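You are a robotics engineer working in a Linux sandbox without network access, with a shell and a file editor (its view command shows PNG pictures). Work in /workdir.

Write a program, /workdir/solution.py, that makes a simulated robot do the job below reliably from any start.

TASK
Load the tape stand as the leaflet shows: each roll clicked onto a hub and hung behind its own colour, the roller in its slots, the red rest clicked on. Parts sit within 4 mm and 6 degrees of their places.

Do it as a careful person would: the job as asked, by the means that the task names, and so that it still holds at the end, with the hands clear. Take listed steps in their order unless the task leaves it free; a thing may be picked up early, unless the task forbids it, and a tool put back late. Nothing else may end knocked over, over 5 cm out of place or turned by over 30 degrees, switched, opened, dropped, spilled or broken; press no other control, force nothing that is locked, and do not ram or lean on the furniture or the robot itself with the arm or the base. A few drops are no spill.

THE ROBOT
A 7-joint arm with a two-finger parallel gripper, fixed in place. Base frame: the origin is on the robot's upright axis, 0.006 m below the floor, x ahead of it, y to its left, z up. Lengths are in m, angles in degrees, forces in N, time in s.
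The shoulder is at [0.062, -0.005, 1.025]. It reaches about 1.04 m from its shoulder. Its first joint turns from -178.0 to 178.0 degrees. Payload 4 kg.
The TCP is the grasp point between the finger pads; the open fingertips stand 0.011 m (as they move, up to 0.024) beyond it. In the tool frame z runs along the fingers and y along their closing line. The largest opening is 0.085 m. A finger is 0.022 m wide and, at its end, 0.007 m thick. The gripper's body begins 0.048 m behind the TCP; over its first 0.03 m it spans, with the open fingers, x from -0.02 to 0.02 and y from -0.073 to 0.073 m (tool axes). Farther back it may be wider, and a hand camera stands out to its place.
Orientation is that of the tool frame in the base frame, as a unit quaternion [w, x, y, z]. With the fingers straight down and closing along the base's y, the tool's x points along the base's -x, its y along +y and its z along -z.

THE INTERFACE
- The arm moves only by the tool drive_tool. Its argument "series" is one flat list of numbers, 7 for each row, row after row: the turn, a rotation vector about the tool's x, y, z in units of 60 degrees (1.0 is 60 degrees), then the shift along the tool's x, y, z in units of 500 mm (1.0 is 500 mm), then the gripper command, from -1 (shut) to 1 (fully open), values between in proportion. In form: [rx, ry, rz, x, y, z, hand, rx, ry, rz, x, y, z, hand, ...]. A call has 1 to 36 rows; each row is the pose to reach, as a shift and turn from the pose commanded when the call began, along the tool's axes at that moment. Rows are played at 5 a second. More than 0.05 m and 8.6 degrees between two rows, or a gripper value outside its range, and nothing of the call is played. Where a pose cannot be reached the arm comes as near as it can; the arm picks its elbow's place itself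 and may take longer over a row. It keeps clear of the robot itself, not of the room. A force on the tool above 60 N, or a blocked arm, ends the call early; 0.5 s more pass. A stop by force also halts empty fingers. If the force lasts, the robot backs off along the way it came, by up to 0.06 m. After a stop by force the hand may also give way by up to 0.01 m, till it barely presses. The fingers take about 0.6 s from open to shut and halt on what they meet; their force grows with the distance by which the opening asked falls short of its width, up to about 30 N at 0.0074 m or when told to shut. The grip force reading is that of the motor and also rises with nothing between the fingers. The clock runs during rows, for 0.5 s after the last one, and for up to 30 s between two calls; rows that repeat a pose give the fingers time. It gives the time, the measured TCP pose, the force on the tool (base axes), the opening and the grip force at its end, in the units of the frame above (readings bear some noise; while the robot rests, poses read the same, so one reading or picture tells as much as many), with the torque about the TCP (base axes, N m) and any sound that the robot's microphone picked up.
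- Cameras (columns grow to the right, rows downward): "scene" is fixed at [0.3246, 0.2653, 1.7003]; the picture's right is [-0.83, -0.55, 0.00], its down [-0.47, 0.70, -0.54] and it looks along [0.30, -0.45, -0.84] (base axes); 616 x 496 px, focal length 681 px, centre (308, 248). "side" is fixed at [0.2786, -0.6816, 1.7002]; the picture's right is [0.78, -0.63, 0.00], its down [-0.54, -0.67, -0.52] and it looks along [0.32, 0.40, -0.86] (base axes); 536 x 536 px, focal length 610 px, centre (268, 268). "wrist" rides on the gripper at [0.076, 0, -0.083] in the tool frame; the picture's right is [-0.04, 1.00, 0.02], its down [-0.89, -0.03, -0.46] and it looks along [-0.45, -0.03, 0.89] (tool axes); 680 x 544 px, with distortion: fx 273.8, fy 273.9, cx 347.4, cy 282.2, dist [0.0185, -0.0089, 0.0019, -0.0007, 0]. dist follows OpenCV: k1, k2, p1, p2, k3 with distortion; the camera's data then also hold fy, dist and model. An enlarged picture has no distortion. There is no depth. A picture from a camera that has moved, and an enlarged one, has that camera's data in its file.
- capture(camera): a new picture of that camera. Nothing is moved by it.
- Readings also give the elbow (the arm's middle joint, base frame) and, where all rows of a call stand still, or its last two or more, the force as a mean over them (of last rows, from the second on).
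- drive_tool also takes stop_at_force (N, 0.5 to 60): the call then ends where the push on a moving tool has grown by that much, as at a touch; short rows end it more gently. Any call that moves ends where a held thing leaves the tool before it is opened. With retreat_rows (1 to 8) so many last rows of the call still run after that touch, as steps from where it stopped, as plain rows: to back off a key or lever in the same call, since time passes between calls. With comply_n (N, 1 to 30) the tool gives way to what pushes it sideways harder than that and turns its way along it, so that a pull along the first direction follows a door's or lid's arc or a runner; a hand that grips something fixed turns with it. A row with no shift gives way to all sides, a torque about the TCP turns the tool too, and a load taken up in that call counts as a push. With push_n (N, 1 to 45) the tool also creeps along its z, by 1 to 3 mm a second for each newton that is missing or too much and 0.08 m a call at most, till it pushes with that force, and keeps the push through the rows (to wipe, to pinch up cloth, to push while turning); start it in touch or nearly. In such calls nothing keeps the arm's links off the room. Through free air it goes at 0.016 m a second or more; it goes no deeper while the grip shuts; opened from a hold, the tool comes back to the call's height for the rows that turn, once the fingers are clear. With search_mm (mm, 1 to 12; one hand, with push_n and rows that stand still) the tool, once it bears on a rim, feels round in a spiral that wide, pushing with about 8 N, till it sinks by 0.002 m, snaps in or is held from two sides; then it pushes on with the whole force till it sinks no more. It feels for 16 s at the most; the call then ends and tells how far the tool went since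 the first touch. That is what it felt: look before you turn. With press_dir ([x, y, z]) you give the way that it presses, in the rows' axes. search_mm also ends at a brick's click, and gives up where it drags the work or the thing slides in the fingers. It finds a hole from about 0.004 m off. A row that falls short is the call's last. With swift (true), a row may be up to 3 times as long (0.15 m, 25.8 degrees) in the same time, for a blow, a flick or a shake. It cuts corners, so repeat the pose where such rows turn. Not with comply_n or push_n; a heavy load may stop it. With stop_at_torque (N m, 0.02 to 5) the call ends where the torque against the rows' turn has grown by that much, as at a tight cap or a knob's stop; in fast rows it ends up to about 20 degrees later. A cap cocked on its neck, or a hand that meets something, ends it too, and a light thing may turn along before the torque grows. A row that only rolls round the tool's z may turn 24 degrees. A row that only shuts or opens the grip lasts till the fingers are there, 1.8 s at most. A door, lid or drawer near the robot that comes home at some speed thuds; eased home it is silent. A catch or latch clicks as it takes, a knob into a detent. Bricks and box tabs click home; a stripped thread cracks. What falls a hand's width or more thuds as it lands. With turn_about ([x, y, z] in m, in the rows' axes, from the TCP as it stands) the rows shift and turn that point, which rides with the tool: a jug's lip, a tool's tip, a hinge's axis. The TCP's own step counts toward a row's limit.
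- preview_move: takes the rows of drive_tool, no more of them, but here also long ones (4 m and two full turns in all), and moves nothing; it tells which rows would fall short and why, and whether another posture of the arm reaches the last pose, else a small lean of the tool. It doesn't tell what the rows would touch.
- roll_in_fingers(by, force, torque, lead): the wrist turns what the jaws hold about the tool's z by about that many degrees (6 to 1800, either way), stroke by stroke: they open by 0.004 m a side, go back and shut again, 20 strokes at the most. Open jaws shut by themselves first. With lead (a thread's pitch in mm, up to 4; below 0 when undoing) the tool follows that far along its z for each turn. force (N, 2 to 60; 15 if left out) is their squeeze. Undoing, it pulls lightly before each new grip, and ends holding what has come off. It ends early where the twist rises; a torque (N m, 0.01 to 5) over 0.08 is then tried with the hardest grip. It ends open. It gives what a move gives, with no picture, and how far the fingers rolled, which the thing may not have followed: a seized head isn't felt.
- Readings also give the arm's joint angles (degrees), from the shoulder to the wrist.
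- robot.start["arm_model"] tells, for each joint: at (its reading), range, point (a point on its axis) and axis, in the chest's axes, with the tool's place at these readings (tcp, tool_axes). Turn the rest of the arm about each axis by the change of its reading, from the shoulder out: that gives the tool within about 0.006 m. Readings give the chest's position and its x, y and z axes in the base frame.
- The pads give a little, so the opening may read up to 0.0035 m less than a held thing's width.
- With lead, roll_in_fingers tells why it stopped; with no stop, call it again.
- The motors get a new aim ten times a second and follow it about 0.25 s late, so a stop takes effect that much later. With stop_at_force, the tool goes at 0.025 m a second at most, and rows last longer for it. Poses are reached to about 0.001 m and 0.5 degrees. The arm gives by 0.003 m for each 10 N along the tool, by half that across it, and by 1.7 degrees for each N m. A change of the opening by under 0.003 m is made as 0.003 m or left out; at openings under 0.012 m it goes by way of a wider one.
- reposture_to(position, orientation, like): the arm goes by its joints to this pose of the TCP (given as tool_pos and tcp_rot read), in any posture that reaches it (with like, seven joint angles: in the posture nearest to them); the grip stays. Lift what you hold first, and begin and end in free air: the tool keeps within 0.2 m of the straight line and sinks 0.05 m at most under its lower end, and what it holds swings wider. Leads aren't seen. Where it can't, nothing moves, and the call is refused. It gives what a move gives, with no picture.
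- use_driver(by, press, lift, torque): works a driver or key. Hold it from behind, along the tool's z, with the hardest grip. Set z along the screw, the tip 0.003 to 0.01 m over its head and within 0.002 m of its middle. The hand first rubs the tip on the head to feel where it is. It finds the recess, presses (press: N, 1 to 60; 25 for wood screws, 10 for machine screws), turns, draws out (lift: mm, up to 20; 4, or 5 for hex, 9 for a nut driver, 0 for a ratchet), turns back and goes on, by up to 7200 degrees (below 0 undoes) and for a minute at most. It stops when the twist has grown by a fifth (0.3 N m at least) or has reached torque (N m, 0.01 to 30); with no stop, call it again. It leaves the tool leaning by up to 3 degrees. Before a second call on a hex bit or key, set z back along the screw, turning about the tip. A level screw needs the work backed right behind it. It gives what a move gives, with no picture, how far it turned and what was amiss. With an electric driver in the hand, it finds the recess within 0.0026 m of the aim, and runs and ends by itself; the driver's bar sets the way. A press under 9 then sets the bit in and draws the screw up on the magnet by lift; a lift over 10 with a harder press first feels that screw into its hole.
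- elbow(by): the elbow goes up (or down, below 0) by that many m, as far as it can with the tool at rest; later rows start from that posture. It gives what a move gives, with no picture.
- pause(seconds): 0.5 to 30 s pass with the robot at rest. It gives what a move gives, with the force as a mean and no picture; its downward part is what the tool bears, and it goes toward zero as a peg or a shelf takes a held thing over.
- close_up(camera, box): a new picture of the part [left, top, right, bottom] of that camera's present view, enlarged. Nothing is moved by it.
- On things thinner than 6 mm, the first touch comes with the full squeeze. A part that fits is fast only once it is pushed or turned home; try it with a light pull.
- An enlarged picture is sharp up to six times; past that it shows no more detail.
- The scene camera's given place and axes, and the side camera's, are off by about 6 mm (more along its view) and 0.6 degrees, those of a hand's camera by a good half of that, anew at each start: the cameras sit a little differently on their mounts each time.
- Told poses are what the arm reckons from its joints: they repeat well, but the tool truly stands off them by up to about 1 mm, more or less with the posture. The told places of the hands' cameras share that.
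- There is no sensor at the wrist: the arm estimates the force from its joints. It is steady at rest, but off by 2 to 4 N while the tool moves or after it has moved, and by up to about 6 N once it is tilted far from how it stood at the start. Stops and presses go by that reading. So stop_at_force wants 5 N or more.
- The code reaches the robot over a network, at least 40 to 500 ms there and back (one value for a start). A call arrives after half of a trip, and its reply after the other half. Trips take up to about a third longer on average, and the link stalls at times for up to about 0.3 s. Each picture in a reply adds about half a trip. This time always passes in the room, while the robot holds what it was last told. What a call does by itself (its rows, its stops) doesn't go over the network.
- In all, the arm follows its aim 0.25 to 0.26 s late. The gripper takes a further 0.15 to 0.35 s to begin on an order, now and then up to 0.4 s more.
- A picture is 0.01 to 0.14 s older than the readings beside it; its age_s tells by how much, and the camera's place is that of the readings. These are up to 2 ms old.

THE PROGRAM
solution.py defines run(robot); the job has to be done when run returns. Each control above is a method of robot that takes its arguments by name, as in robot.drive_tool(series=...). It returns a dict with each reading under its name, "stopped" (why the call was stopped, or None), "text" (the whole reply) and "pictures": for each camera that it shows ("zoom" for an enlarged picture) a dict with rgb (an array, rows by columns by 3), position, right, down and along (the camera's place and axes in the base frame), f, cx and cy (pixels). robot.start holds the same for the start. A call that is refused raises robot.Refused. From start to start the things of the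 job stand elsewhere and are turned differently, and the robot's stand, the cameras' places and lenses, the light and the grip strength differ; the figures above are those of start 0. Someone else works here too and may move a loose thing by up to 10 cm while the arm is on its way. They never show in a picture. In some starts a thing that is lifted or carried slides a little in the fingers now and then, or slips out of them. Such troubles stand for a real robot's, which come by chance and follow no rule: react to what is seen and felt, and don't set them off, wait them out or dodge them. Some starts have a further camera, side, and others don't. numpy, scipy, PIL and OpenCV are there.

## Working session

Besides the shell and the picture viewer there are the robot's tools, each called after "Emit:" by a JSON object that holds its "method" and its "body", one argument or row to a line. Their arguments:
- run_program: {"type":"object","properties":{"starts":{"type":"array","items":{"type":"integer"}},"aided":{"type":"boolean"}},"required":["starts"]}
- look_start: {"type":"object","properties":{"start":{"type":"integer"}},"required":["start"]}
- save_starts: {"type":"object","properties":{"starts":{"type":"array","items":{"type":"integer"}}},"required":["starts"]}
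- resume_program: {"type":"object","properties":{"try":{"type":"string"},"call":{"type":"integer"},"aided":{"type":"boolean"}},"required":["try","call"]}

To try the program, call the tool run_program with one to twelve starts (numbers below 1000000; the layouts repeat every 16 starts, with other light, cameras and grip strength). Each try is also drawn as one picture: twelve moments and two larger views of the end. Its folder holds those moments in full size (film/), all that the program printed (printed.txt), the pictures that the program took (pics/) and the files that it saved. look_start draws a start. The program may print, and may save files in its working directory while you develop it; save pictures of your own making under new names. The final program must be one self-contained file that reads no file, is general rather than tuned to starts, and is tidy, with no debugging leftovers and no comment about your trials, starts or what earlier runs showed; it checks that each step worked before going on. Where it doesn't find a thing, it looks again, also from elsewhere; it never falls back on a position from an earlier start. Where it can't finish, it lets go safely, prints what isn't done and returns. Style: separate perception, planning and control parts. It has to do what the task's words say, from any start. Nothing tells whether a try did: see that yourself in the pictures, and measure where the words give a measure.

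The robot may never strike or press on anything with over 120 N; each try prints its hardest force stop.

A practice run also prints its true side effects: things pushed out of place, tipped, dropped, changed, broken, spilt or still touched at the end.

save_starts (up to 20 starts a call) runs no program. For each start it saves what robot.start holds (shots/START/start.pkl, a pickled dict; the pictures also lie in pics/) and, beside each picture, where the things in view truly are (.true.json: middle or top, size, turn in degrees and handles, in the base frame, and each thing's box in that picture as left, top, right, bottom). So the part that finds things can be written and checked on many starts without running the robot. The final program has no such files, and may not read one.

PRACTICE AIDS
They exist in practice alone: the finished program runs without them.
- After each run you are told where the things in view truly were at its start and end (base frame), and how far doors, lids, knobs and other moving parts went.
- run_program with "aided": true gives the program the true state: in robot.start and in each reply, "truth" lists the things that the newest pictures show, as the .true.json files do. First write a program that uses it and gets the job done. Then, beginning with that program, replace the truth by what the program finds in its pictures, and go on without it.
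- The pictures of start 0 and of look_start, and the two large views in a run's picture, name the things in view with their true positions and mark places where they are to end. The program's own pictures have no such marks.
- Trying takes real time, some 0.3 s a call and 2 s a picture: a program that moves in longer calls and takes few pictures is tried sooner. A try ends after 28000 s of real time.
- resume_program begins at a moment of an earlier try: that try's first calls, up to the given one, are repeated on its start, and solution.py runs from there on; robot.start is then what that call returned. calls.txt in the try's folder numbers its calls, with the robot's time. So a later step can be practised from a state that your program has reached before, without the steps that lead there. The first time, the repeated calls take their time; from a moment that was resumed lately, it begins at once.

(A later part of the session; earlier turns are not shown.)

```bash
cd /workdir && cat src/a_geometry.py src/b_shape.py src/c_kit.py
```

```text
"""Load the tape stand: rolls clicked onto hubs and hung, the roller slotted, the rest clicked on.

The file has five parts: geometry, the shapes of the kit and the hand, perception,
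planning and control. The job itself is at the end.
"""
import itertools
import re
from collections import deque, namedtuple
from functools import cached_property, lru_cache

import cv2
import numpy as np
from scipy.optimize import least_squares
from scipy.spatial import ConvexHull
from scipy.spatial.transform import Rotation

# ======================================================================================
# Geometry
# ======================================================================================

X, Y, Z = np.eye(3)
MM = 0.001


def unit(v):
    v = np.asarray(v, float)
    return v / np.maximum(np.linalg.norm(v, axis=-1, keepdims=True), 1e-12)


def length(v):
    return float(np.linalg.norm(v))


def spin(rotvec):
    """Rotation matrix of a rotation vector in radians."""
    return cv2.Rodrigues(np.array(rotvec, float))[0]


def turn(axis, degrees):
    return spin(unit(axis) * np.radians(degrees))


def turn_of(R):
    """Rotation vector of a matrix, in degrees."""
    return Rotation.from_matrix(R).as_rotvec(degrees=True)


def angle(a, b):
    return float(np.degrees(np.arctan2(length(np.cross(a, b)), np.dot(a, b))))


def swing(a, b):
    """The smallest rotation that takes direction a to direction b."""
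    axis = np.cross(a, b)
    if length(axis) < 1e-9:
        axis = np.cross(a, X if abs(unit(a)[0]) < 0.9 else Y)
    return turn(axis, angle(a, b))


def heading(v):
    return float(np.degrees(np.arctan2(v[1], v[0])))


def level(v):
    return np.array([v[0], v[1], 0.0])


class Pose:
    """A frame: its axes (the columns of R) and its origin p."""

    def __init__(self, R=np.eye(3), p=(0, 0, 0)):
        self.R, self.p = np.array(R, float), np.array(p, float)

    x = property(lambda self: self.R[:, 0])
    y = property(lambda self: self.R[:, 1])
    z = property(lambda self: self.R[:, 2])

    def __matmul__(self, other):
        return Pose(self.R @ other.R, self.out(other.p))

    def inverse(self):
        return Pose(self.R.T, -self.R.T @ self.p)

    def out(self, points):
        """Points of this frame, in the outer frame."""
        return np.asarray(points) @ self.R.T + self.p

    def into(self, points):
        """Points of the outer frame, in this frame."""
        return (np.asarray(points) - self.p) @ self.R

    def shifted(self, by):
        return Pose(self.R, self.p + by)

    def turned(self, R, about=None):
        about = self.p if about is None else about
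        return Pose(R @ self.R, about + R @ (self.p - about))

    def matrix(self):
        M = np.eye(4)
        M[:3, :3], M[:3, 3] = self.R, self.p
        return M

    def gap(self, other):
        """The distance and the angle between two poses."""
        return length(other.p - self.p), length(turn_of(self.R.T @ other.R))


def frame(x, z):
    return np.stack([x, np.cross(z, x), z], 1)


DOWN = frame(X, -Z)


# ======================================================================================
# Shapes. The kit is drawn in mm at its nominal size; its real size is measured.
# ======================================================================================

class Shape:
    """A rigid thing: edges to match against pictures, and convex solids that fill it."""

    def __init__(self, spacing=2.1):
        self.spacing = spacing
        self.points, self.tangents = np.zeros((0, 3)), np.zeros((0, 3))
        self.cylinders, self.solids, self.planes = [], [], []

    def add_edges(self, points, tangents):
        self.points = np.vstack([self.points, points])
        self.tangents = np.vstack([self.tangents, tangents])

    def along(self, a, b):
        a, b = np.asarray(a, float), np.asarray(b, float)
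        n = max(1, int(length(b - a) / self.spacing))
        return a + np.outer((np.arange(n) + 0.5) / n, b - a), np.tile(unit(b - a), (n, 1))

    def line(self, a, b):
        self.add_edges(*self.along(a, b))

    def loop(self, corners):
        for a, b in zip(corners, np.roll(corners, -1, axis=0)):
            self.line(a, b)

    @staticmethod
    def spokes(n):
        t = np.arange(n) * 2 * np.pi / n
        return np.stack([np.cos(t), np.sin(t), 0 * t], 1)

    def ring(self, centre, radius):
        spokes = self.spokes(max(10, int(2 * np.pi * radius / self.spacing)))
        self.add_edges(centre + radius * spokes, np.cross(Z, spokes))

    def solid(self, corners):
        corners = np.array(corners, float)
        self.solids.append(corners)
        self.planes.append(np.unique(ConvexHull(corners).equations.round(5), axis=0))

    def box(self, xs, ys, zs):
        self.solid(list(itertools.product(xs, ys, zs)))

    def drum(self, radius, z0, z1, at=(0, 0)):
        self.solid(np.vstack([radius * self.spokes(20) + (*at, z) for z in (z0, z1)]))

    def cylinder(self, radius, z0, z1, at=(0, 0)):
        for z in (z0, z1):
            self.ring((*at, z), radius)
        self.cylinders.append((np.array([*at, z0]), np.array([*at, z1]), radius))
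        self.drum(radius, z0, z1, at)

    def include(self, other, offset):
        self.add_edges(other.points + offset, other.tangents)
        self.cylinders += [(a + offset, b + offset, r) for a, b, r in other.cylinders]
        for corners in other.solids:
            self.solid(corners + offset)

    def corners(self):
        return np.vstack(self.solids)

    @cached_property
    def cloud(self):
        """Points spread thinly over the shape, for clearance checks."""
        sides = [self.edges_from(eye)[0] for eye in (1e4 * X, 1e4 * Y)]
        points = np.vstack([self.corners()] + sides)
        return points[np.unique((points / 4).round(), axis=0, return_index=True)[1]]

    def edges_from(self, eye):
        """Points and tangents of the sharp edges and of the cylinders' outlines."""
        parts = [(self.points, self.tangents)]
        for a, b, radius in self.cylinders:
            toward = level(eye - a)
            if length(toward) > 1.5 * radius:
                c = radius / length(toward)
                for s in (np.sqrt(1 - c * c), -np.sqrt(1 - c * c)):
                    side = radius * (c * unit(toward) + s * np.cross(Z, unit(toward)))
                    parts.append(self.along(a + side, b + side))
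        return np.vstack([p for p, _ in parts]), np.vstack([t for _, t in parts])

    def hides(self, points, eye, grow):
        """Which of the points have one of the solids between themselves and the eye."""
        hidden = np.zeros(len(points), bool)
        for planes in self.planes:
            here = points @ planes[:, :3].T + planes[:, 3] - grow
            there = planes[:, :3] @ eye + planes[:, 3] - grow
            if there.max() < 0:
                continue
            crossing = here / (here - there + 1e-12)
            enter = np.where(here > there, crossing, 0).max(1)
            leave = np.where(here <= there, crossing, 1).min(1)
            hidden |= np.maximum(enter, 0) < np.minimum(leave, 1)
        return hidden

    def distance(self, points):
        """About how far each point lies outside the shape."""
        return np.min([(points @ p[:, :3].T + p[:, 3]).max(1) for p in self.planes], axis=0)


class Thing:
    """A shape at a pose and a size (m for each mm of its drawing)."""

    def __init__(self, shape, pose, scale, kind=None, colour=None):
        self.shape, self.pose, self.scale = shape, pose, scale
        self.kind, self.colour, self.name = kind, colour, colour or kind

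    def at(self, pose):
        return Thing(self.shape, pose, self.scale, self.kind, self.colour)

    def out(self, points):
        return self.pose.out(np.asarray(points, float) * self.scale)

    def into(self, points):
        return self.pose.into(points) / self.scale

    def corners(self):
        return self.out(self.shape.corners())

    def cloud(self):
        return self.out(self.shape.cloud)

    def hides(self, points, eye, grow):
        return self.shape.hides(self.into(points), self.into(eye), grow)

    def distance(self, points):
        return self.shape.distance(self.into(points)) * self.scale

    def bottom(self):
        return self.corners()[:, 2].min()


# The stand's frame: origin under the middle of its base, x to its back, y to its left.
BASE_TOP, STAND_TOP = 19.8, 65.0
BAY_PITCH, BAY_X, BAY_Z = 64.55, 42.7, 55.7
ROLLER_X, ROLLER_Z = -13.5, 41.6
PIN_X, PIN_Y, POST_TOP = -45.8, 95.8, 37.8
LABEL_X = -66.9
BOARD_X, BOARD_Y, BOARD_THICKNESS = (-121, 151), (-424, 424), 12
SOCKET_PLACES, SOCKET_TOP = [(-45.4, 191.8), (-45.4, 277.6), (-45.4, 363.4)], 11.8
ROLL_RADIUS, ROLL_HALF = 28.6, 9.5
BARREL_RADIUS, FLANGE_RADIUS, FLANGE_BACK = 12.5, 18, 12.5
BAR_HALF_WIDTH, REST_HALF_HEIGHT = 9.0, 7.9


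def add_fork(shape, x, y, top):
    """An upright plate with a chamfered slot."""
    half = [(4.7, top - 13.3), (4.7, top - 5.1), (8.55, top), (11, top), (18, BASE_TOP)]
    profile = half + [(-a, z) for a, z in half[::-1]]
    faces = (y - 2.45, y + 2.45)
    for face in faces:
        shape.loop([(x + a, face, z) for a, z in profile])
    for a, z in profile:
        shape.line((x + a, faces[0], z), (x + a, faces[1], z))
    for side in (1, -1):
        prong = half[1:] + [(4.7, BASE_TOP)]
        shape.solid([(x + side * a, face, z) for a, z in prong for face in faces])
    shape.box((x - 6, x + 6), faces, (BASE_TOP, top - 13.3))


def rectangle(xs, ys, z):
    return [(xs[0], ys[0], z), (xs[1], ys[0], z), (xs[1], ys[1], z), (xs[0], ys[1], z)]


def stand_shape():
    shape = Shape(2.4)
    shape.box((-80, 80), (-115, 115), (0, BASE_TOP))
    shape.loop(rectangle((LABEL_X - 9.1, LABEL_X + 9.1), (-100.9, 100.9), BASE_TOP))
    for y in (-BAY_PITCH, 0, BAY_PITCH):
        shape.loop(rectangle((LABEL_X - 7.3, LABEL_X + 7.3), (y - 29.2, y + 29.2), BASE_TOP))
        for side in (1, -1):
            add_fork(shape, BAY_X, y + side * 16.35, STAND_TOP)
    for side in (1, -1):
        add_fork(shape, ROLLER_X, side * 94.45, 50.8)
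        shape.cylinder(7.5, BASE_TOP, POST_TOP, (PIN_X, side * PIN_Y))
        shape.cylinder(4, POST_TOP, 43.5, (PIN_X, side * PIN_Y))
        shape.ring((PIN_X, side * PIN_Y, 45.8), 2.5)
    return shape


def roll_shape():
    shape = Shape(1.5)
    shape.cylinder(ROLL_RADIUS, -ROLL_HALF, ROLL_HALF)
    for z, radius in itertools.product((-ROLL_HALF, ROLL_HALF), (12.85, 15.0)):
        shape.ring((0, 0, z), radius)
    return shape


def hub_shape():
    """Its z runs from the flange to the barrel's free end."""
    shape = Shape(1.2)
    shape.cylinder(FLANGE_RADIUS, -FLANGE_BACK, -ROLL_HALF)
    shape.cylinder(BARREL_RADIUS, -ROLL_HALF, 7.5)
    shape.ring((0, 0, 9.7), 10.8)
    shape.drum(10.8, 0, 9.7)
    shape.cylinder(7.5, 9.7, 12.7)
    shape.cylinder(4, 12.7, 22.7)
    shape.cylinder(4, -22.6, -FLANGE_BACK)
    for z in (23.7, -23.6):
        shape.ring((0, 0, z), 3)
    return shape


def spool_shape():
    """A roll on its hub."""
    shape = hub_shape()
    shape.include(roll_shape(), np.zeros(3))
    return shape


def socket_shape():
    shape = Shape(1.2)
    shape.cylinder(15, 0, SOCKET_TOP)
    shape.ring((0, 0, SOCKET_TOP), 4.7)
    return shape


def roller_shape():
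    shape = Shape(1.5)
    shape.cylinder(BAR_HALF_WIDTH, -90.1, 90.1)
    shape.cylinder(4, -100, 100)
    return shape


def rest_shape():
    shape = Shape(1.5)
    xs, ys = (-BAR_HALF_WIDTH, BAR_HALF_WIDTH), (-106.8, 106.8)
    zs = (-REST_HALF_HEIGHT, REST_HALF_HEIGHT)
    shape.box(xs, ys, zs)
    for z in zs:
        shape.loop(rectangle(xs, ys, z))
        for y in (-PIN_Y, PIN_Y):
            shape.ring((0, y, z), 4.55)
    for x, y in itertools.product(xs, ys):
        shape.line((x, y, zs[0]), (x, y, zs[1]))
    return shape


def cradle_shape():
    """The two saddles on the board in which the roller is laid out."""
    shape = Shape(4)
    for y, (xs, top) in itertools.product((-353, -212), (((-70, -64), 14), ((-64, -46), 5),
                                                         ((-46, -40), 14))):
        shape.box(xs, (y - 6, y + 6), (0, top))
        shape.loop(rectangle(xs, (y - 6, y + 6), top))
    return shape


def backdrop_shape():
    """The room behind the board in which the leaflet stands."""
    shape = Shape()
    outline = [(160, -20), (290, 330), (600, 330), (600, -20)]
    shape.solid([(x, y, z) for x, z in outline for y in (-370, 370)])
    return shape


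def ground_shape():
    """The table, the board and the stand's base plate."""
    shape = Shape(5)
    shape.box((-2000, 2000), (-2000, 2000), (-500, -BOARD_THICKNESS))
    shape.box(BOARD_X, BOARD_Y, (-100, 0))
    shape.box((-80, 80), (-115, 115), (-100, BASE_TOP))
    shape.loop(rectangle(BOARD_X, BOARD_Y, 0))
    shape.loop(rectangle((-80, 80), (-115, 115), BASE_TOP))
    return shape


def fingertip(opening):
    """How far the fingertips stand beyond the TCP at an opening (both in m)."""
    return -0.033 + np.sqrt(0.057 ** 2 - (opening / 2 - 0.006) ** 2)


@lru_cache(maxsize=None)
def hand_shape(opening_mm):
    """The gripper with its camera, in mm in the tool frame."""
    shape, w, tip = Shape(), opening_mm / 2, fingertip(opening_mm * MM) / MM
    for s in (1, -1):
        shape.box((-11, 11), (s * w, s * (w + 7)), (tip - 39, tip))
        rib = [(7, w, tip - 5), (7, w + 10.5, tip - 5), (7, w + 13, tip - 14),
               (8, w + 14, tip - 42), (8, w, tip - 42)]
        links = [(14, w + 3, tip - 38), (14, w + 18, tip - 38), (14, w + 31, tip - 50),
                 (19, w + 1, tip - 54), (20, 8, -85), (20, 57 + w / 2.5, -85),
                 (20, 57 + w / 2.5, -68)]
        for corners in (rib, links):
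            shape.solid([(t * x, s * y, z) for x, y, z in corners for t in (1, -1)])
    shape.box((-20, 20), (-34, 34), (-95, -48))
    shape.drum(42, -330, -94)
    shape.box((62, 106), (-24, 24), (-114, -73))
    shape.box((-54, -28), (-19, 19), (-116, -75))
    shape.box((30, 78), (-47, 47), (-160, -132))
    return shape


def hand_at(tool, opening):
    return Thing(hand_shape(round(opening / MM)), tool, MM)


STAND, SOCKET, CRADLE = stand_shape(), socket_shape(), cradle_shape()
BACKDROP, GROUND = backdrop_shape(), ground_shape()
SHAPES = {"roll": roll_shape(), "hub": hub_shape(), "spool": spool_shape(),
          "roller": roller_shape(), "rest": rest_shape()}
TAPE_COLOURS, BARS = ("pink", "green", "orange"), ("roller", "rest")
FULL_OPENING = 0.085
PADS = np.array([0, 0, 0.012])  # About where the pads meet a part, in the tool frame.


def attitudes(*rows):
    """From rows of tilt about y, tilt about x and the middle's height: (axes, height)."""
    return [(turn(X, pitch) @ turn(Y, tilt), height) for tilt, pitch, height in rows]


# How each part lies on a flat top, how it may lie on other things, and how it can be let
# go on a flat top so that it ends up handy.
LYING = {"roll": attitudes((0, 0, 9.5), (90, 0, 28.6)),
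         "hub": attitudes((0, 0, 24.5), (36, 0, 21.2), (108, 0, 13.6)),
         "spool": attitudes((0, 0, 24.5), (30, 0, 22.3), (90, 0, 28.6)),
         "roller": attitudes((0, 90, 12)),
         "rest": attitudes((0, 0, 7.9))}
PROPPED = {kind: attitudes(*[(tilt, 0, height) for tilt in (0, 22, 45, 65, 88)
                             for height in (25, 50)]) for kind in ("roll", "spool")}
PROPPED["hub"] = attitudes(*[(tilt, 0, 28) for tilt in (20, 60, 85, 130, 170)])
PROPPED.update({kind: attitudes(*[(0, flat + pitch, height) for pitch, height in (
    (6, 20), (14, 32), (22, 45), (0, 32), (8, 48), (0, 60), (14, 65))])
    for kind, flat in (("roller", 90), ("rest", 0))})
LAID_OUT = {"roll": attitudes((0, 0, 9.5), (25, 0, 20.7), (50, 0, 28)),
            "hub": attitudes((36, 0, 21.2), (48, 0, 21.8)),
            "spool": attitudes((30, 0, 22.5), (150, 0, 22.5), (55, 0, 29), (125, 0, 29)),
            "roller": attitudes((0, 90, 9), (0, 100, 26)),
            "rest": attitudes((0, 0, 7.9), (39, 0, 11.8), (0, 10, 26.5))}


class Scene:
    """What is known of the bench: the stand, the board's fittings and the parts."""

    def __init__(self, stand, bay_colours):
        self.stand, self.scale, self.bay_colours = stand, stand.scale, bay_colours
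        self.ground, self.backdrop, self.cradle = (
            Thing(shape, stand.pose, stand.scale) for shape in (GROUND, BACKDROP, CRADLE))
        self.sockets = [Thing(SOCKET, Pose(stand.pose.R, stand.out((x, y, 0))), stand.scale)
                        for x, y in SOCKET_PLACES]
        self.loose, self.placed, self.last_seen = [], {}, {}
        self.clicked = set()  # The names of the parts that have been heard to click.
        self.fallen = set()  # The names of those that lie as they fell.
        self.hints = {}  # For each name, where that part lay last and where it was going.

    def part(self, kind, colour, pose):
        return Thing(SHAPES[kind], pose, self.scale, kind, colour)

    def things(self, but=None):
        """All that stands on the ground, except for one loose part."""
        loose = [t for t in self.loose if but is None or not self.same(t, but)]
        return [self.stand, self.cradle, *self.sockets, *self.placed.values(), *loose]

    @staticmethod
    def same(a, b):
        return a.name == b.name and (a.kind != "hub" or length(a.pose.p - b.pose.p) < 0.018)

    def named(self, name):
        return [part for part in self.loose if part.name == name]

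    def sort_of(self, name):
        """The kind and the colour of the part of a name."""
        if name in TAPE_COLOURS:
            return "spool" if name in self.clicked else "roll", name
        return name, None

    def missing(self, name):
        """How many parts of a name are neither in their places nor known to lie somewhere."""
        count = len(set(TAPE_COLOURS) - self.clicked) if name == "hub" else name not in self.placed
        return count - len(self.named(name))

    def forget(self, part):
        self.loose = [t for t in self.loose if not self.same(t, part)]

    def note(self, part):
        self.forget(part)
        self.loose.append(part)
        self.last_seen[part.name] = part.pose.p

    def socket_under(self, part):
        near = [s for s in self.sockets if length(level(s.pose.p - part.pose.p)) < 0.006]
        return near[0] if near else None

    def gap_under(self, part):
        """A part's room over the ground; below 0 if it would reach into it."""
        return self.ground.distance(part.cloud()).min()

    def floor_at(self, point):
        """The height of the flat top under a point."""
        x, y, _ = self.stand.into(point)
        on_board = BOARD_X[0] < x < BOARD_X[1] and BOARD_Y[0] < y < BOARD_Y[1]
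        z = BASE_TOP if abs(x) < 80 and abs(y) < 115 else 0 if on_board else -BOARD_THICKNESS
        return self.stand.pose.p[2] + z * self.scale
```

```bash
cd /workdir && cat src/d_perception.py
```

```text
# ======================================================================================
# Perception
# ======================================================================================

# How far a fit may stray from its guess (mm, degrees), and how far it seeks edges (mm).
Leeway = namedtuple("Leeway", "shift height tilt yaw reach")
ROUGH = Leeway(10, 5, 8, 10, 7)
RESTING = Leeway(10, 1, 0.2, 10, 7)
CLOSE = Leeway(4, 4, 5, 5, 4)
UPRIGHT = Leeway(2, 0.5, 0.1, 0.3, 4)
FLAT = Leeway(30, 30, 0.3, 5, 8)

Fit = namedtuple("Fit", "thing support")
CONVINCING = 0.55  # The support from which a fit counts as a sighting.
CONFIRMING = 0.45  # The support from which a fit confirms a pose that was expected.


def told_camera(data):
    u, _, vt = np.linalg.svd(np.stack([data["right"], data["down"], data["along"]], 1))
    return Pose(u @ vt, data["position"])


class Picture:
    """An undistorted picture of the hand camera, with the camera's and the hand's pose."""

    def __init__(self, data, bracket, correction, opening):
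        self.rgb = np.asarray(data["rgb"], np.float32) / 255
        self.size = np.array(self.rgb.shape[1::-1])
        self.f, self.centre = data["f"], np.array([data["cx"], data["cy"]]) - 0.5
        self.told = told_camera(data)
        self.camera = self.told @ correction
        self.hand = hand_at(self.told @ bracket.inverse(), opening)

    @cached_property
    def lab(self):
        return cv2.GaussianBlur(cv2.cvtColor(self.rgb, cv2.COLOR_RGB2Lab), (0, 0), 0.9)

    @cached_property
    def faintest_edge(self):
        grain = np.median(np.linalg.norm(np.diff(self.lab[::4], axis=1), axis=2))
        return max(0.7, 1.8 * float(grain))

    def project(self, points):
        local = self.camera.into(points)
        return local[..., :2] / np.maximum(local[..., 2:], 1e-3) * self.f + self.centre

    def rays(self, pixels):
        xy = (np.asarray(pixels, float) - self.centre) / self.f
        return np.concatenate([xy, np.ones_like(xy[..., :1])], -1) @ self.camera.R.T

    def on_level(self, pixels, height):
        """Where the pixels' rays meet a level plane."""
        rays = self.rays(pixels)
        drop = height - self.camera.p[2]
        return self.camera.p + rays * drop / np.minimum(rays[..., 2:], -1e-3)

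    def pixels_per_mm(self, point):
        return self.f * MM / max(self.camera.into(point)[2], 0.03)

    def shows(self, points, others=()):
        pixels = self.project(points)
        seen = ((pixels > 4) & (pixels < self.size - 5)).all(1)
        for thing, grow in [(self.hand, 1.0)] + [(other, 0.3) for other in others]:
            seen[seen] = ~thing.hides(points[seen], self.camera.p, grow)
        return seen

    def colour_at(self, points):
        pixels = self.project(points[self.shows(points)]).round().astype(int)
        return np.median(self.rgb[pixels[:, 1], pixels[:, 0]], 0) if len(pixels) > 3 else None

    def lab_at(self, points, others):
        columns, rows = self.project(points[self.shows(points, others)]).round().astype(int).T
        return self.lab[rows, columns]

    def outlines(self, thing, solids=None):
        return [cv2.convexHull(np.clip(self.project(thing.out(c)), -5e3, 5e3).astype(np.float32))
                for c in (thing.shape.solids if solids is None else solids)]


def paint(mask, outlines, value=1, origin=(0, 0)):
    for outline in outlines:
        corners = ((outline - origin) * 16).round().astype(np.int32)
        cv2.fillConvexPoly(mask, corners, value, cv2.LINE_8, 4)
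    return mask


def disc(radius):
    return cv2.getStructuringElement(cv2.MORPH_ELLIPSE, (2 * max(1, round(radius)) + 1,) * 2)


# ---- Fitting a shape's edges to a picture ----

def visible_edges(thing, picture, others):
    """Edge points that the picture should show, with their pixels and normals."""
    eye = thing.into(picture.camera.p)
    points, tangents = thing.shape.edges_from(eye)
    seen = picture.shows(thing.out(points), others)
    seen[seen] = ~thing.shape.hides(points[seen], eye, -0.12)
    points, tangents = points[seen], tangents[seen]
    pixels = picture.project(thing.out(points))
    along = unit(picture.project(thing.out(points + 0.1 * tangents)) - pixels)
    return points, pixels, along[:, ::-1] * (1, -1)


def edge_profiles(picture, pixels, normals, radius):
    """The strength of edges along each normal, in half-pixel steps."""
    steps = np.arange(-np.ceil(radius) - 1, np.ceil(radius) + 1.1, 0.5)
    colours = 0
    for aside in (-1.7, 0, 1.7):
        middles = pixels + aside * normals[:, ::-1] * (1, -1)
        grid = (middles[:, None] + steps[:, None] * normals[:, None]).astype(np.float32)
        colours = colours + cv2.remap(picture.lab, grid, None, cv2.INTER_CUBIC,
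                                      borderMode=cv2.BORDER_REPLICATE) / 3
    strength = np.linalg.norm(colours[:, 2:] - colours[:, :-2], axis=2)
    return steps[1:-1], strength / picture.faintest_edge


def best_shift(picture, pixels, normals, radius):
    """The shift in the picture that puts most of the points on edges."""
    steps, strength = edge_profiles(picture, pixels, normals, radius)
    votes = cv2.GaussianBlur(np.log(np.clip(strength, 1, 6)), (0, 1), max(1.0, radius / 6))
    grid = np.linspace(-radius, radius, 25)
    shifts = np.array([s for s in itertools.product(grid, grid) if np.hypot(*s) <= radius])
    columns = ((normals @ shifts.T - steps[0]) * 2).round().astype(int)
    return shifts[np.take_along_axis(votes, columns, 1).sum(0).argmax()]


def nearest_edges(picture, pixels, normals, radius):
    """For each point, the offset of the likeliest edge along its normal, and a weight."""
    steps, strength = edge_profiles(picture, pixels, normals, radius)
    before, here, after = strength[:, :-2], strength[:, 1:-1], strength[:, 2:]
    nearness = np.exp(-(steps[1:-1] / radius) ** 2)
    score = np.where((here > before) & (here >= after) & (here > 1), here ** 0.5 * nearness, 0)
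    pick = np.arange(len(pixels)), score.argmax(1)
    a, b, c = before[pick], here[pick], after[pick]
    offsets = steps[1:-1][pick[1]] + 0.25 * (a - c) / np.minimum(a - 2 * b + c, -1e-6)
    found = score[pick] > 0
    return np.where(found, offsets, 0), np.where(found, np.minimum(b / 3, 1), 0)


def marks_an_end(kind, points):
    """Which edge points of a bar tell its place along its length."""
    x, y, z = abs(points).T
    return z > 88 if kind == "roller" else (y > 106.7) | (x < BAR_HALF_WIDTH - 1)


def fit(thing, picture, leeway, others=()):
    """Move a thing until its edges lie on the picture's. Support is the share that do."""
    guess = thing.pose
    spread = np.r_[np.radians([leeway.tilt, leeway.tilt, leeway.yaw]),
                   MM * np.array([leeway.shift, leeway.shift, leeway.height])]

    def moved(state):
        change = state * spread
        return thing.at(Pose(spin(change[:3]) @ guess.R, guess.p + change[3:]))

    zoom = picture.pixels_per_mm(guess.p)
    reach, state = max(3.0, leeway.reach * zoom), np.zeros(6)
    for stage, share in enumerate((0.5, 0.5, 0.4, 0.3, 0.2, 0.15, 0.1, 0.07, 0)):
        points, pixels, normals = visible_edges(moved(state), picture, others)
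        if len(points) < 15:
            return Fit(thing, 0.0)
        if stage == 0:
            pixels = pixels + best_shift(picture, pixels, normals, reach)
        radius = max(2.5, share * reach)
        offsets, weights = nearest_edges(picture, pixels, normals, radius)

        def misses(state):
            shown = picture.project(moved(state).out(points))
            return ((shown - pixels) * normals).sum(1) - offsets

        miss = misses(state)
        J = np.stack([(misses(state + 1e-4 * e) - miss) / 1e-4 for e in np.eye(6)], 1)
        left = offsets
        for _ in range(5):
            w = weights / (1 + (left / (0.25 * radius)) ** 2) * 2 / radius
            step = -np.linalg.solve(J.T @ (J * w[:, None]) + np.eye(6), J.T @ (w * miss) + state)
            left = miss + J @ step
        state = state + step
    agree = (weights > 0) & (abs(left) < max(0.8, 0.22 * zoom))
    support = agree.sum() / (len(points) + 15)
    if thing.kind in BARS:
        ends = marks_an_end(thing.kind, points)
        support = min(support, 1.6 * agree[ends].sum() / (ends.sum() + 10))
    return Fit(moved(state), float(support))


def best_fit(guesses, picture, leeways, others=(), enough=0.8, doubt=lambda thing: 0):
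    """The best fit from some guesses with some leeways, the likelier ones first. Promising
    fits are repeated while they improve. The doubt about a pose counts against its support."""
    best = Fit(None, -np.inf)
    for leeway, guess in itertools.product(leeways, guesses):
        result, before = fit(guess, picture, leeway, others), 0.22
        while result.support > before + 0.03:
            again, before = fit(result.thing, picture, leeway, others), result.support
            result = again if again.support > before - 0.03 else result
        support = result.support - doubt(result.thing)
        if support > best.support + 0.04:
            best = Fit(result.thing, support)
        if best.support > enough:
            break
    return best


# ---- The stand ----

def green_patches(picture):
    """Green bars shaped like a field of the label: middle, direction and length of each,
    as they would be on a level plane 1 m under the camera."""
    rgb = cv2.GaussianBlur(picture.rgb, (0, 0), 0.7) + 0.02
    grey = rgb[rgb.min(2) > 0.7 * rgb.max(2)]
    rgb = rgb / (np.median(grey, 0) if len(grey) else 1)
    green = (rgb[..., 1] > 1.14 * np.maximum(rgb[..., 0], rgb[..., 2])).astype(np.uint8)
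    green = cv2.morphologyEx(green, cv2.MORPH_CLOSE, disc(3))
    patches = []
    for contour in cv2.findContours(green, cv2.RETR_EXTERNAL, cv2.CHAIN_APPROX_NONE)[0]:
        if cv2.contourArea(contour) < 40:
            continue
        flat = picture.on_level(contour[:, 0], picture.camera.p[2] - 1)
        middle, (a, b), degrees = cv2.minAreaRect(flat[:, :2].astype(np.float32))
        if 2.5 * min(a, b) < max(a, b) < 7 * min(a, b):
            patches.append((abs(np.log(max(a, b) / min(a, b) / 4)), np.r_[middle, flat[0, 2]],
                            degrees + 90 * (a < b), max(a, b)))
    return [patch[1:] for patch in sorted(patches, key=lambda patch: patch[0])]


def stand_guesses(picture, patch, scale):
    """The stands of a given size that would show this green field; their labels face us."""
    middle, direction, size = patch
    field = picture.camera.p + (middle - picture.camera.p) * 58.4 * scale / size
    R = max((turn(Z, direction + side) for side in (90, -90)), key=lambda R: R[:, 0] @ field)
    return [Thing(STAND, Pose(R, field - R @ (LABEL_X, y, BASE_TOP) * scale), scale)
            for y in (0, BAY_PITCH, -BAY_PITCH)]


def find_stand(picture, scale):
    guesses = [g for patch in green_patches(picture)[:3]
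               for g in stand_guesses(picture, patch, scale)]
    best = best_fit(guesses, picture, (FLAT,), enough=0.6)
    return best.thing if best.support > CONFIRMING else None


def calibrate(sightings):
    """From (picture, stand) pairs: the stand's true pose and size, the error of the
    camera's told pose, and the worst disagreement that remains (mm)."""
    last = sightings[-1][1]

    def unpack(v):
        stand = Thing(STAND, Pose(turn(Z, v[3]), v[:3] * MM), v[4] * MM / 100)
        return stand, Pose(spin(np.radians(v[5:8])), v[8:] * MM)

    def disagreements(v):
        stand, correction = unpack(v)
        for picture, seen in sightings:
            local = picture.camera.inverse() @ seen.pose
            pose = picture.told @ correction @ Pose(local.R, local.p * stand.scale / seen.scale)
            middle = (0, 0, 30)
            yield ((stand.at(pose).out(middle) - stand.out(middle)) / MM,
                   turn_of(pose.R @ stand.pose.R.T))

    def residuals(v):
        terms = [np.r_[shift / 0.35, degrees / 0.08] for shift, degrees in disagreements(v)]
        return np.concatenate(terms + [v[5:8] / 0.3, v[8:] / 3])

    start = np.r_[last.pose.p / MM, heading(last.pose.x), last.scale * 100 / MM, np.zeros(6)]
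    best = least_squares(residuals, start).x
    return *unpack(best), max(length(shift) for shift, _ in disagreements(best))


def read_label(picture, stand):
    """The colours of the three bays, from left to right."""
    colours = [picture.colour_at(stand.out([(LABEL_X + a, y + b, BASE_TOP) for a in (-4, 0, 4)
                                            for b in (-26, -23, 23, 26)]))
               for y in (BAY_PITCH, 0, -BAY_PITCH)]
    if any(colour is None for colour in colours):
        return None
    r, g, b = np.array(colours).T + 0.02
    green = int(np.argmax(g / r))
    pink, orange = sorted({0, 1, 2} - {green}, key=lambda i: g[i] / b[i])
    return [name for _, name in sorted(zip((pink, green, orange), TAPE_COLOURS))]


# ---- Loose parts ----

class Overview:
    """Finds loose parts in a wide picture by their colours and silhouettes."""

    WOOD = np.array([0.66, 0.53, 0.35], np.float32)

    def __init__(self, picture, scene):
        self.picture, self.scene = picture, scene
        board = [(x, y, 0) for x in range(-110, 150, 15) for y in range(-410, 420, 15)
                 if abs(y) > 135 or abs(x) > 95]
        wood = picture.colour_at(scene.stand.out(board))
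        gain = 1 if wood is None else self.WOOD / np.maximum(wood, 0.02)
        self.rgb = cv2.GaussianBlur(picture.rgb * gain, (0, 0), 0.7) + 0.005
        self.zoom = picture.f * scene.scale / (picture.camera.p[2] - scene.stand.pose.p[2])
        self.usable = self.usable_pixels()

    def usable_pixels(self):
        """Where the picture shows the bench and not the hand, the leaflet or fixed things."""
        picture, scene, stand = self.picture, self.scene, self.scene.stand
        width, height = picture.size
        grid = np.stack(np.meshgrid(np.arange(2, width, 5), np.arange(2, height, 5)), -1)
        points = picture.on_level(grid.reshape(-1, 2), stand.pose.p[2])
        local = stand.into(points)
        free = (abs(local[:, 0] + 60) < 400) & (abs(local[:, 1]) < 620)
        free &= ~picture.hand.hides(points, picture.camera.p, 2)
        free &= ~scene.backdrop.hides(points, picture.camera.p, -12)
        usable = cv2.resize(free.reshape(grid.shape[:2]).astype(np.uint8), (width, height),
                            interpolation=cv2.INTER_NEAREST)
        plate, fittings = STAND.solids[0], STAND.solids[1:]
        label = rectangle((-80, LABEL_X + 11), (-104, 104), BASE_TOP)
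        fixed = paint(np.zeros_like(usable), picture.outlines(stand, [plate]))
        paint(fixed, picture.outlines(stand, [rectangle((-75, 75), (-110, 110), BASE_TOP)]), 0)
        paint(fixed, picture.outlines(stand, fittings + [label]))
        for thing in scene.placed.values():
            paint(fixed, picture.outlines(thing))
        return (usable > 0) & (cv2.dilate(fixed, disc(1)) == 0)

    def masks(self, look):
        """Pixel masks for a colour, from strict to lenient."""
        r, g, b = cv2.split(self.rgb)
        hue, saturation, _ = cv2.split(cv2.cvtColor(self.rgb, cv2.COLOR_RGB2HSV))
        hue = np.where(hue > 240, hue - 360, hue)
        if look == "white":
            ground = cv2.morphologyEx(b, cv2.MORPH_OPEN, disc(30 * self.zoom))
            return [b > k * ground for k in (1.9, 1.55, 1.3, 1.17)]
        if look == "dark":
            ground = cv2.morphologyEx(r, cv2.MORPH_CLOSE, disc(22 * self.zoom))
            return [(r < k * ground) & (r < 1.6 * g) for k in (0.5, 0.65, 0.8)]
        if look == "green":
            return [(g > 1.06 * r) & (g > 1.22 * b)]
        lowest, highest, palest = {"pink": (-50, 12, 0.2), "red": (-15, 15, 0.4),
                                   "orange": (13, 33, 0.53)}[look]
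        tint = (hue > lowest) & (hue < highest) & (saturation > palest)
        return [tint & (r > k * g) for k in (1.6, 1.38)]

    def lay(self, part, pixel, height):
        """The part with its middle on a pixel's ray, at a height over what is under it."""
        point = self.picture.on_level(pixel, self.scene.stand.pose.p[2] + height * part.scale)
        point = self.picture.on_level(pixel, self.scene.floor_at(point) + height * part.scale)
        return part.at(Pose(part.pose.R, point))

    def match(self, part, height, mask, box):
        """Slide a part's silhouette over a blob; gives the best overlap and the part there."""
        picture = self.picture
        x, y, w, h = box
        part = self.lay(part, (x + w / 2, y + h / 2), height)
        solids = {"spool": SHAPES["roll"].solids, "roller": part.shape.solids[:1],
                  "hub": part.shape.solids[:4]}.get(part.kind)
        outlines = picture.outlines(part, solids)
        rim = max(2, round(6 * self.zoom))
        corners = np.vstack(outlines)[:, 0]
        origin = np.floor(corners.min(0)) - rim
        tw, th = (np.ceil(corners.max(0)) + rim + 1 - origin).astype(int)
        if max(tw, th) > 600:
            return 0.0, part
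        body = paint(np.zeros((th, tw), np.float32), outlines, origin=origin)
        around = cv2.dilate(body, disc(rim)) - body
        slack = abs(np.array([w - tw, h - th]) + 2 * rim) // 2 + rim
        crop = np.float32([[1, 0, slack[0] - origin[0]], [0, 1, slack[1] - origin[1]]])
        size = (int(tw + 2 * slack[0]), int(th + 2 * slack[1]))
        blob, usable = (cv2.warpAffine(m.view(np.uint8), crop, size).astype(np.float32)
                        for m in (mask, self.usable))
        inside, outside, shown = (cv2.matchTemplate(image, template, cv2.TM_CCORR) for
                                  image, template in ((blob, body), (blob, around), (usable, body)))
        overlap = inside / (0.7 * shown + 0.3 * body.sum() + outside)
        _, best, _, place = cv2.minMaxLoc(overlap)
        return best, self.lay(part, picture.project(part.pose.p) + place - slack, height)

    def explain(self, part, contour, ways):
        """For a blob and some attitudes: the overlaps and poses of the best matches."""
        picture, box = self.picture, cv2.boundingRect(contour)
        blob = cv2.drawContours(np.zeros(self.usable.shape, np.uint8), [contour], 0, 1, -1) > 0
        yaws = np.arange(0, 180, 20)
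        if part.kind in BARS:
            flat = picture.on_level(contour[:, 0], self.scene.stand.pose.p[2])
            lengthwise = np.linalg.svd(flat - flat.mean(0), full_matrices=False)[2][0]
            yaws = heading(lengthwise) - 90 + np.array([0, 2, -2, 5, -5, 9, -9])
        matches = []
        for R, height in ways:
            upright = part.kind not in BARS and R[2, 2] > 0.999
            for half in [(0,)] if upright else [yaws, yaws + 180]:
                matches.append(max((self.match(part.at(Pose(turn(Z, yaw) @ R)), height,
                                               blob & self.usable, box) for yaw in half),
                                   key=lambda match: match[0]))
        return matches

    def find(self, kind, colour, propped):
        """Sightings of a sort of part, best first; each is a list of its likely poses."""
        part = self.scene.part(kind, colour, Pose())
        look = colour or {"hub": "white", "roller": "dark", "rest": "red"}[kind]
        area = {"hub": 1100, "roller": 3300, "rest": 3900}.get(kind, 2600) * self.zoom ** 2
        sightings = []
        for mask in self.masks(look):
            mask = cv2.morphologyEx((mask & self.usable).astype(np.uint8), cv2.MORPH_OPEN, disc(1))
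            joined = cv2.morphologyEx(mask, cv2.MORPH_CLOSE, disc(2))
            for contour in cv2.findContours(joined, cv2.RETR_EXTERNAL, cv2.CHAIN_APPROX_NONE)[0]:
                if 0.2 * area < cv2.contourArea(contour) < 4 * area:
                    matches = [(overlap + 0.05, match) for overlap, match
                               in self.explain(part, contour, LYING[kind])]
                    matches += self.explain(part, contour, PROPPED[kind] if propped else [])
                    sightings.append(sorted(matches, key=lambda match: -match[0])[:12])
        kept = []
        for matches in sorted(sightings, key=lambda matches: -matches[0][0]):
            overlap, best = matches[0]
            if overlap > 0.62 and all(length(best.pose.p - k[0].pose.p) > 0.022 for k in kept):
                kept.append([twin for _, match in matches for twin in lookalikes(match)])
        return kept


def lookalikes(part):
    """A part's pose and the others of nearly the same silhouette."""
    twins = {"spool": [turn(X, 180)], "rest": [turn(Y, 90)]}.get(part.kind, [])
    return [part] + [part.at(part.pose @ Pose(R)) for R in twins]


def swivelled(part, pivot, angles=(0, 5, -5, 10, -10, 16, -16)):
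    """A bar's pose, and those that it has if it is turned a little about the upright."""
    return [part.at(part.pose.turned(turn(Z, degrees), pivot))
            for degrees in angles[:None if part.kind in BARS else 1]]


def slid_poses(part, tool):
    """A held part's pose as expected, then as it might be after sliding in the fingers."""
    pads = tool.out(PADS)
    yield from swivelled(part, pads, (0, 5, -5))
    slides = itertools.product((0, 7, 14, 21, -6), (0, 9, -9), (0, 6, -6, 14, -14, 25, -25, 40, -40))
    for down, aside, degrees in sorted(slides, key=lambda s: abs(s[0]) + 2 * abs(s[1]) + abs(s[2])):
        pose = part.pose.turned(turn(tool.y, degrees), pads)
        yield part.at(pose.shifted(MM * (aside * unit(np.cross(tool.y, Z)) - down * Z)))


def find_load(expected, tool, picture, others):
    """A held part as the picture shows it, if it does. It counts as having slid only
    where that fits clearly better."""
    kept = best_fit([expected], picture, (UPRIGHT,), others)
    guesses = list(slid_poses(expected, tool))
    guesses = guesses[:1 if kept.support > 0.75 else 30 if kept.support > CONVINCING else None]
    margin = 0.15 if expected.kind == "roller" else 0.02
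    slid = best_fit(guesses, picture, (CLOSE,), others, max(0.75, kept.support + margin))
    if slid.support > max(CONVINCING, kept.support + margin):
        return slid.thing
    return kept.thing if kept.support > CONFIRMING else None


def axis_of(part):
    return part.pose.y if part.kind == "rest" else part.pose.z


def is_near(part, other, distance, degrees):
    askew = angle(axis_of(part), axis_of(other))
    if part.kind not in ("hub", "spool"):
        askew = min(askew, 180 - askew)
    return length(part.pose.p - other.pose.p) < distance and askew < degrees


def motion(before, after):
    """The motion from one sighting of a part to the next, without spin about its axis."""
    R = swing(axis_of(before), axis_of(after))
    return Pose(R, after.pose.p - R @ before.pose.p)


def holes_agree(rest, picture, others):
    """Whether the picture shows holes in those faces of the rest that have them, only."""
    for face, end in itertools.product((X, -X, Z, -Z), (Y, -Y)):
        points = rest.out(face * (BAR_HALF_WIDTH, 0, REST_HALF_HEIGHT)
                          + np.outer(PIN_Y + np.arange(-11, 3), end))
        colours = picture.lab_at(points, others)
        facing = angle(rest.pose.R @ face, picture.camera.p - points[0]) < 60
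        if facing and len(colours) == len(points):
            contrast = np.linalg.norm(colours[2:] - colours[:-2], axis=1).max()
            if (contrast > 9) != bool(face[2]):
                return False
    return True


def stubs_shine(roller, picture, others):
    """Whether the picture shows bright steel at the roller's ends, as no shadow would."""
    side = unit(np.cross(roller.into(picture.camera.p), Z))

    def colours(lengths):
        points = [z * Z + a * side for z in lengths for a in np.arange(-3, 3.1, 0.5)]
        return picture.lab_at(roller.out(points), others)

    body, *stubs = map(colours, (range(-80, 81, 8), (93, 96, 99), (-93, -96, -99)))
    shines = [(stub[:, 0] - 1.5 * np.hypot(stub[:, 1], stub[:, 2])).max()
              for stub in stubs if len(stub) > 30]
    return len(shines) > 0 and len(body) > 0 and np.mean(shines) > np.median(body[:, 0]) + 10


def identify(guesses, picture, scene):
    """The part whose edges an enlarged picture shows near one of some guesses, if any."""
    others = scene.things(guesses[0])
    props = np.vstack([thing.cloud() for thing in others])

    def settled(part):
        """A part that nearly rests on something, moved along the line of sight till it does."""
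        part, sight = levelled(part), unit(part.pose.p - picture.camera.p)
        gap = min(scene.gap_under(part), max(0, part.distance(props).min()))
        near = gap < (0.011 if part.kind in BARS else 0.004)
        return part.at(part.pose.shifted(near * gap * sight / abs(sight[2])))

    def doubt(part):
        if part.kind == "rest" and not holes_agree(part, picture, others):
            return 1
        if scene.gap_under(part) < -0.005:
            return 1
        dull = part.kind == "roller" and not stubs_shine(part, picture, others)
        return 0.2 * dull + 0.2 * (not is_borne(settled(part), scene.ground, props))

    part, support = best_fit(guesses, picture, (RESTING, ROUGH), others, 0.8, doubt)
    if support < CONVINCING:
        return None
    if part.kind == "spool":
        part = best_fit(lookalikes(part), picture, (ROUGH,), others, 1).thing
    return settled(part)


def is_borne(part, ground, props):
    """Whether a part touches the ground, or points of other things, all round its middle."""
    cloud = part.cloud()
    contacts = np.vstack([cloud[ground.distance(cloud) < 0.003],
                          props[part.distance(props) < 0.004]])
    reaches = ((contacts - part.pose.p) @ Shape.spokes(24).T).max(0, initial=-1)
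    return reaches.min() > -0.008


def levelled(part):
    """A part that is nearly level or upright, made exactly so."""
    pose = part.pose
    if part.kind == "roller":
        ways = [(pose.z, level(pose.z))]
    else:
        ways = [(axis, side * Z) for axis in (pose.z, pose.x)[:1 + (part.kind == "rest")]
                for side in (1, -1)]
    for axis, true in ways:
        if angle(axis, true) < (2 if part.kind == "roller" else 4):
            return part.at(pose.turned(swing(axis, true)))
    return part
```

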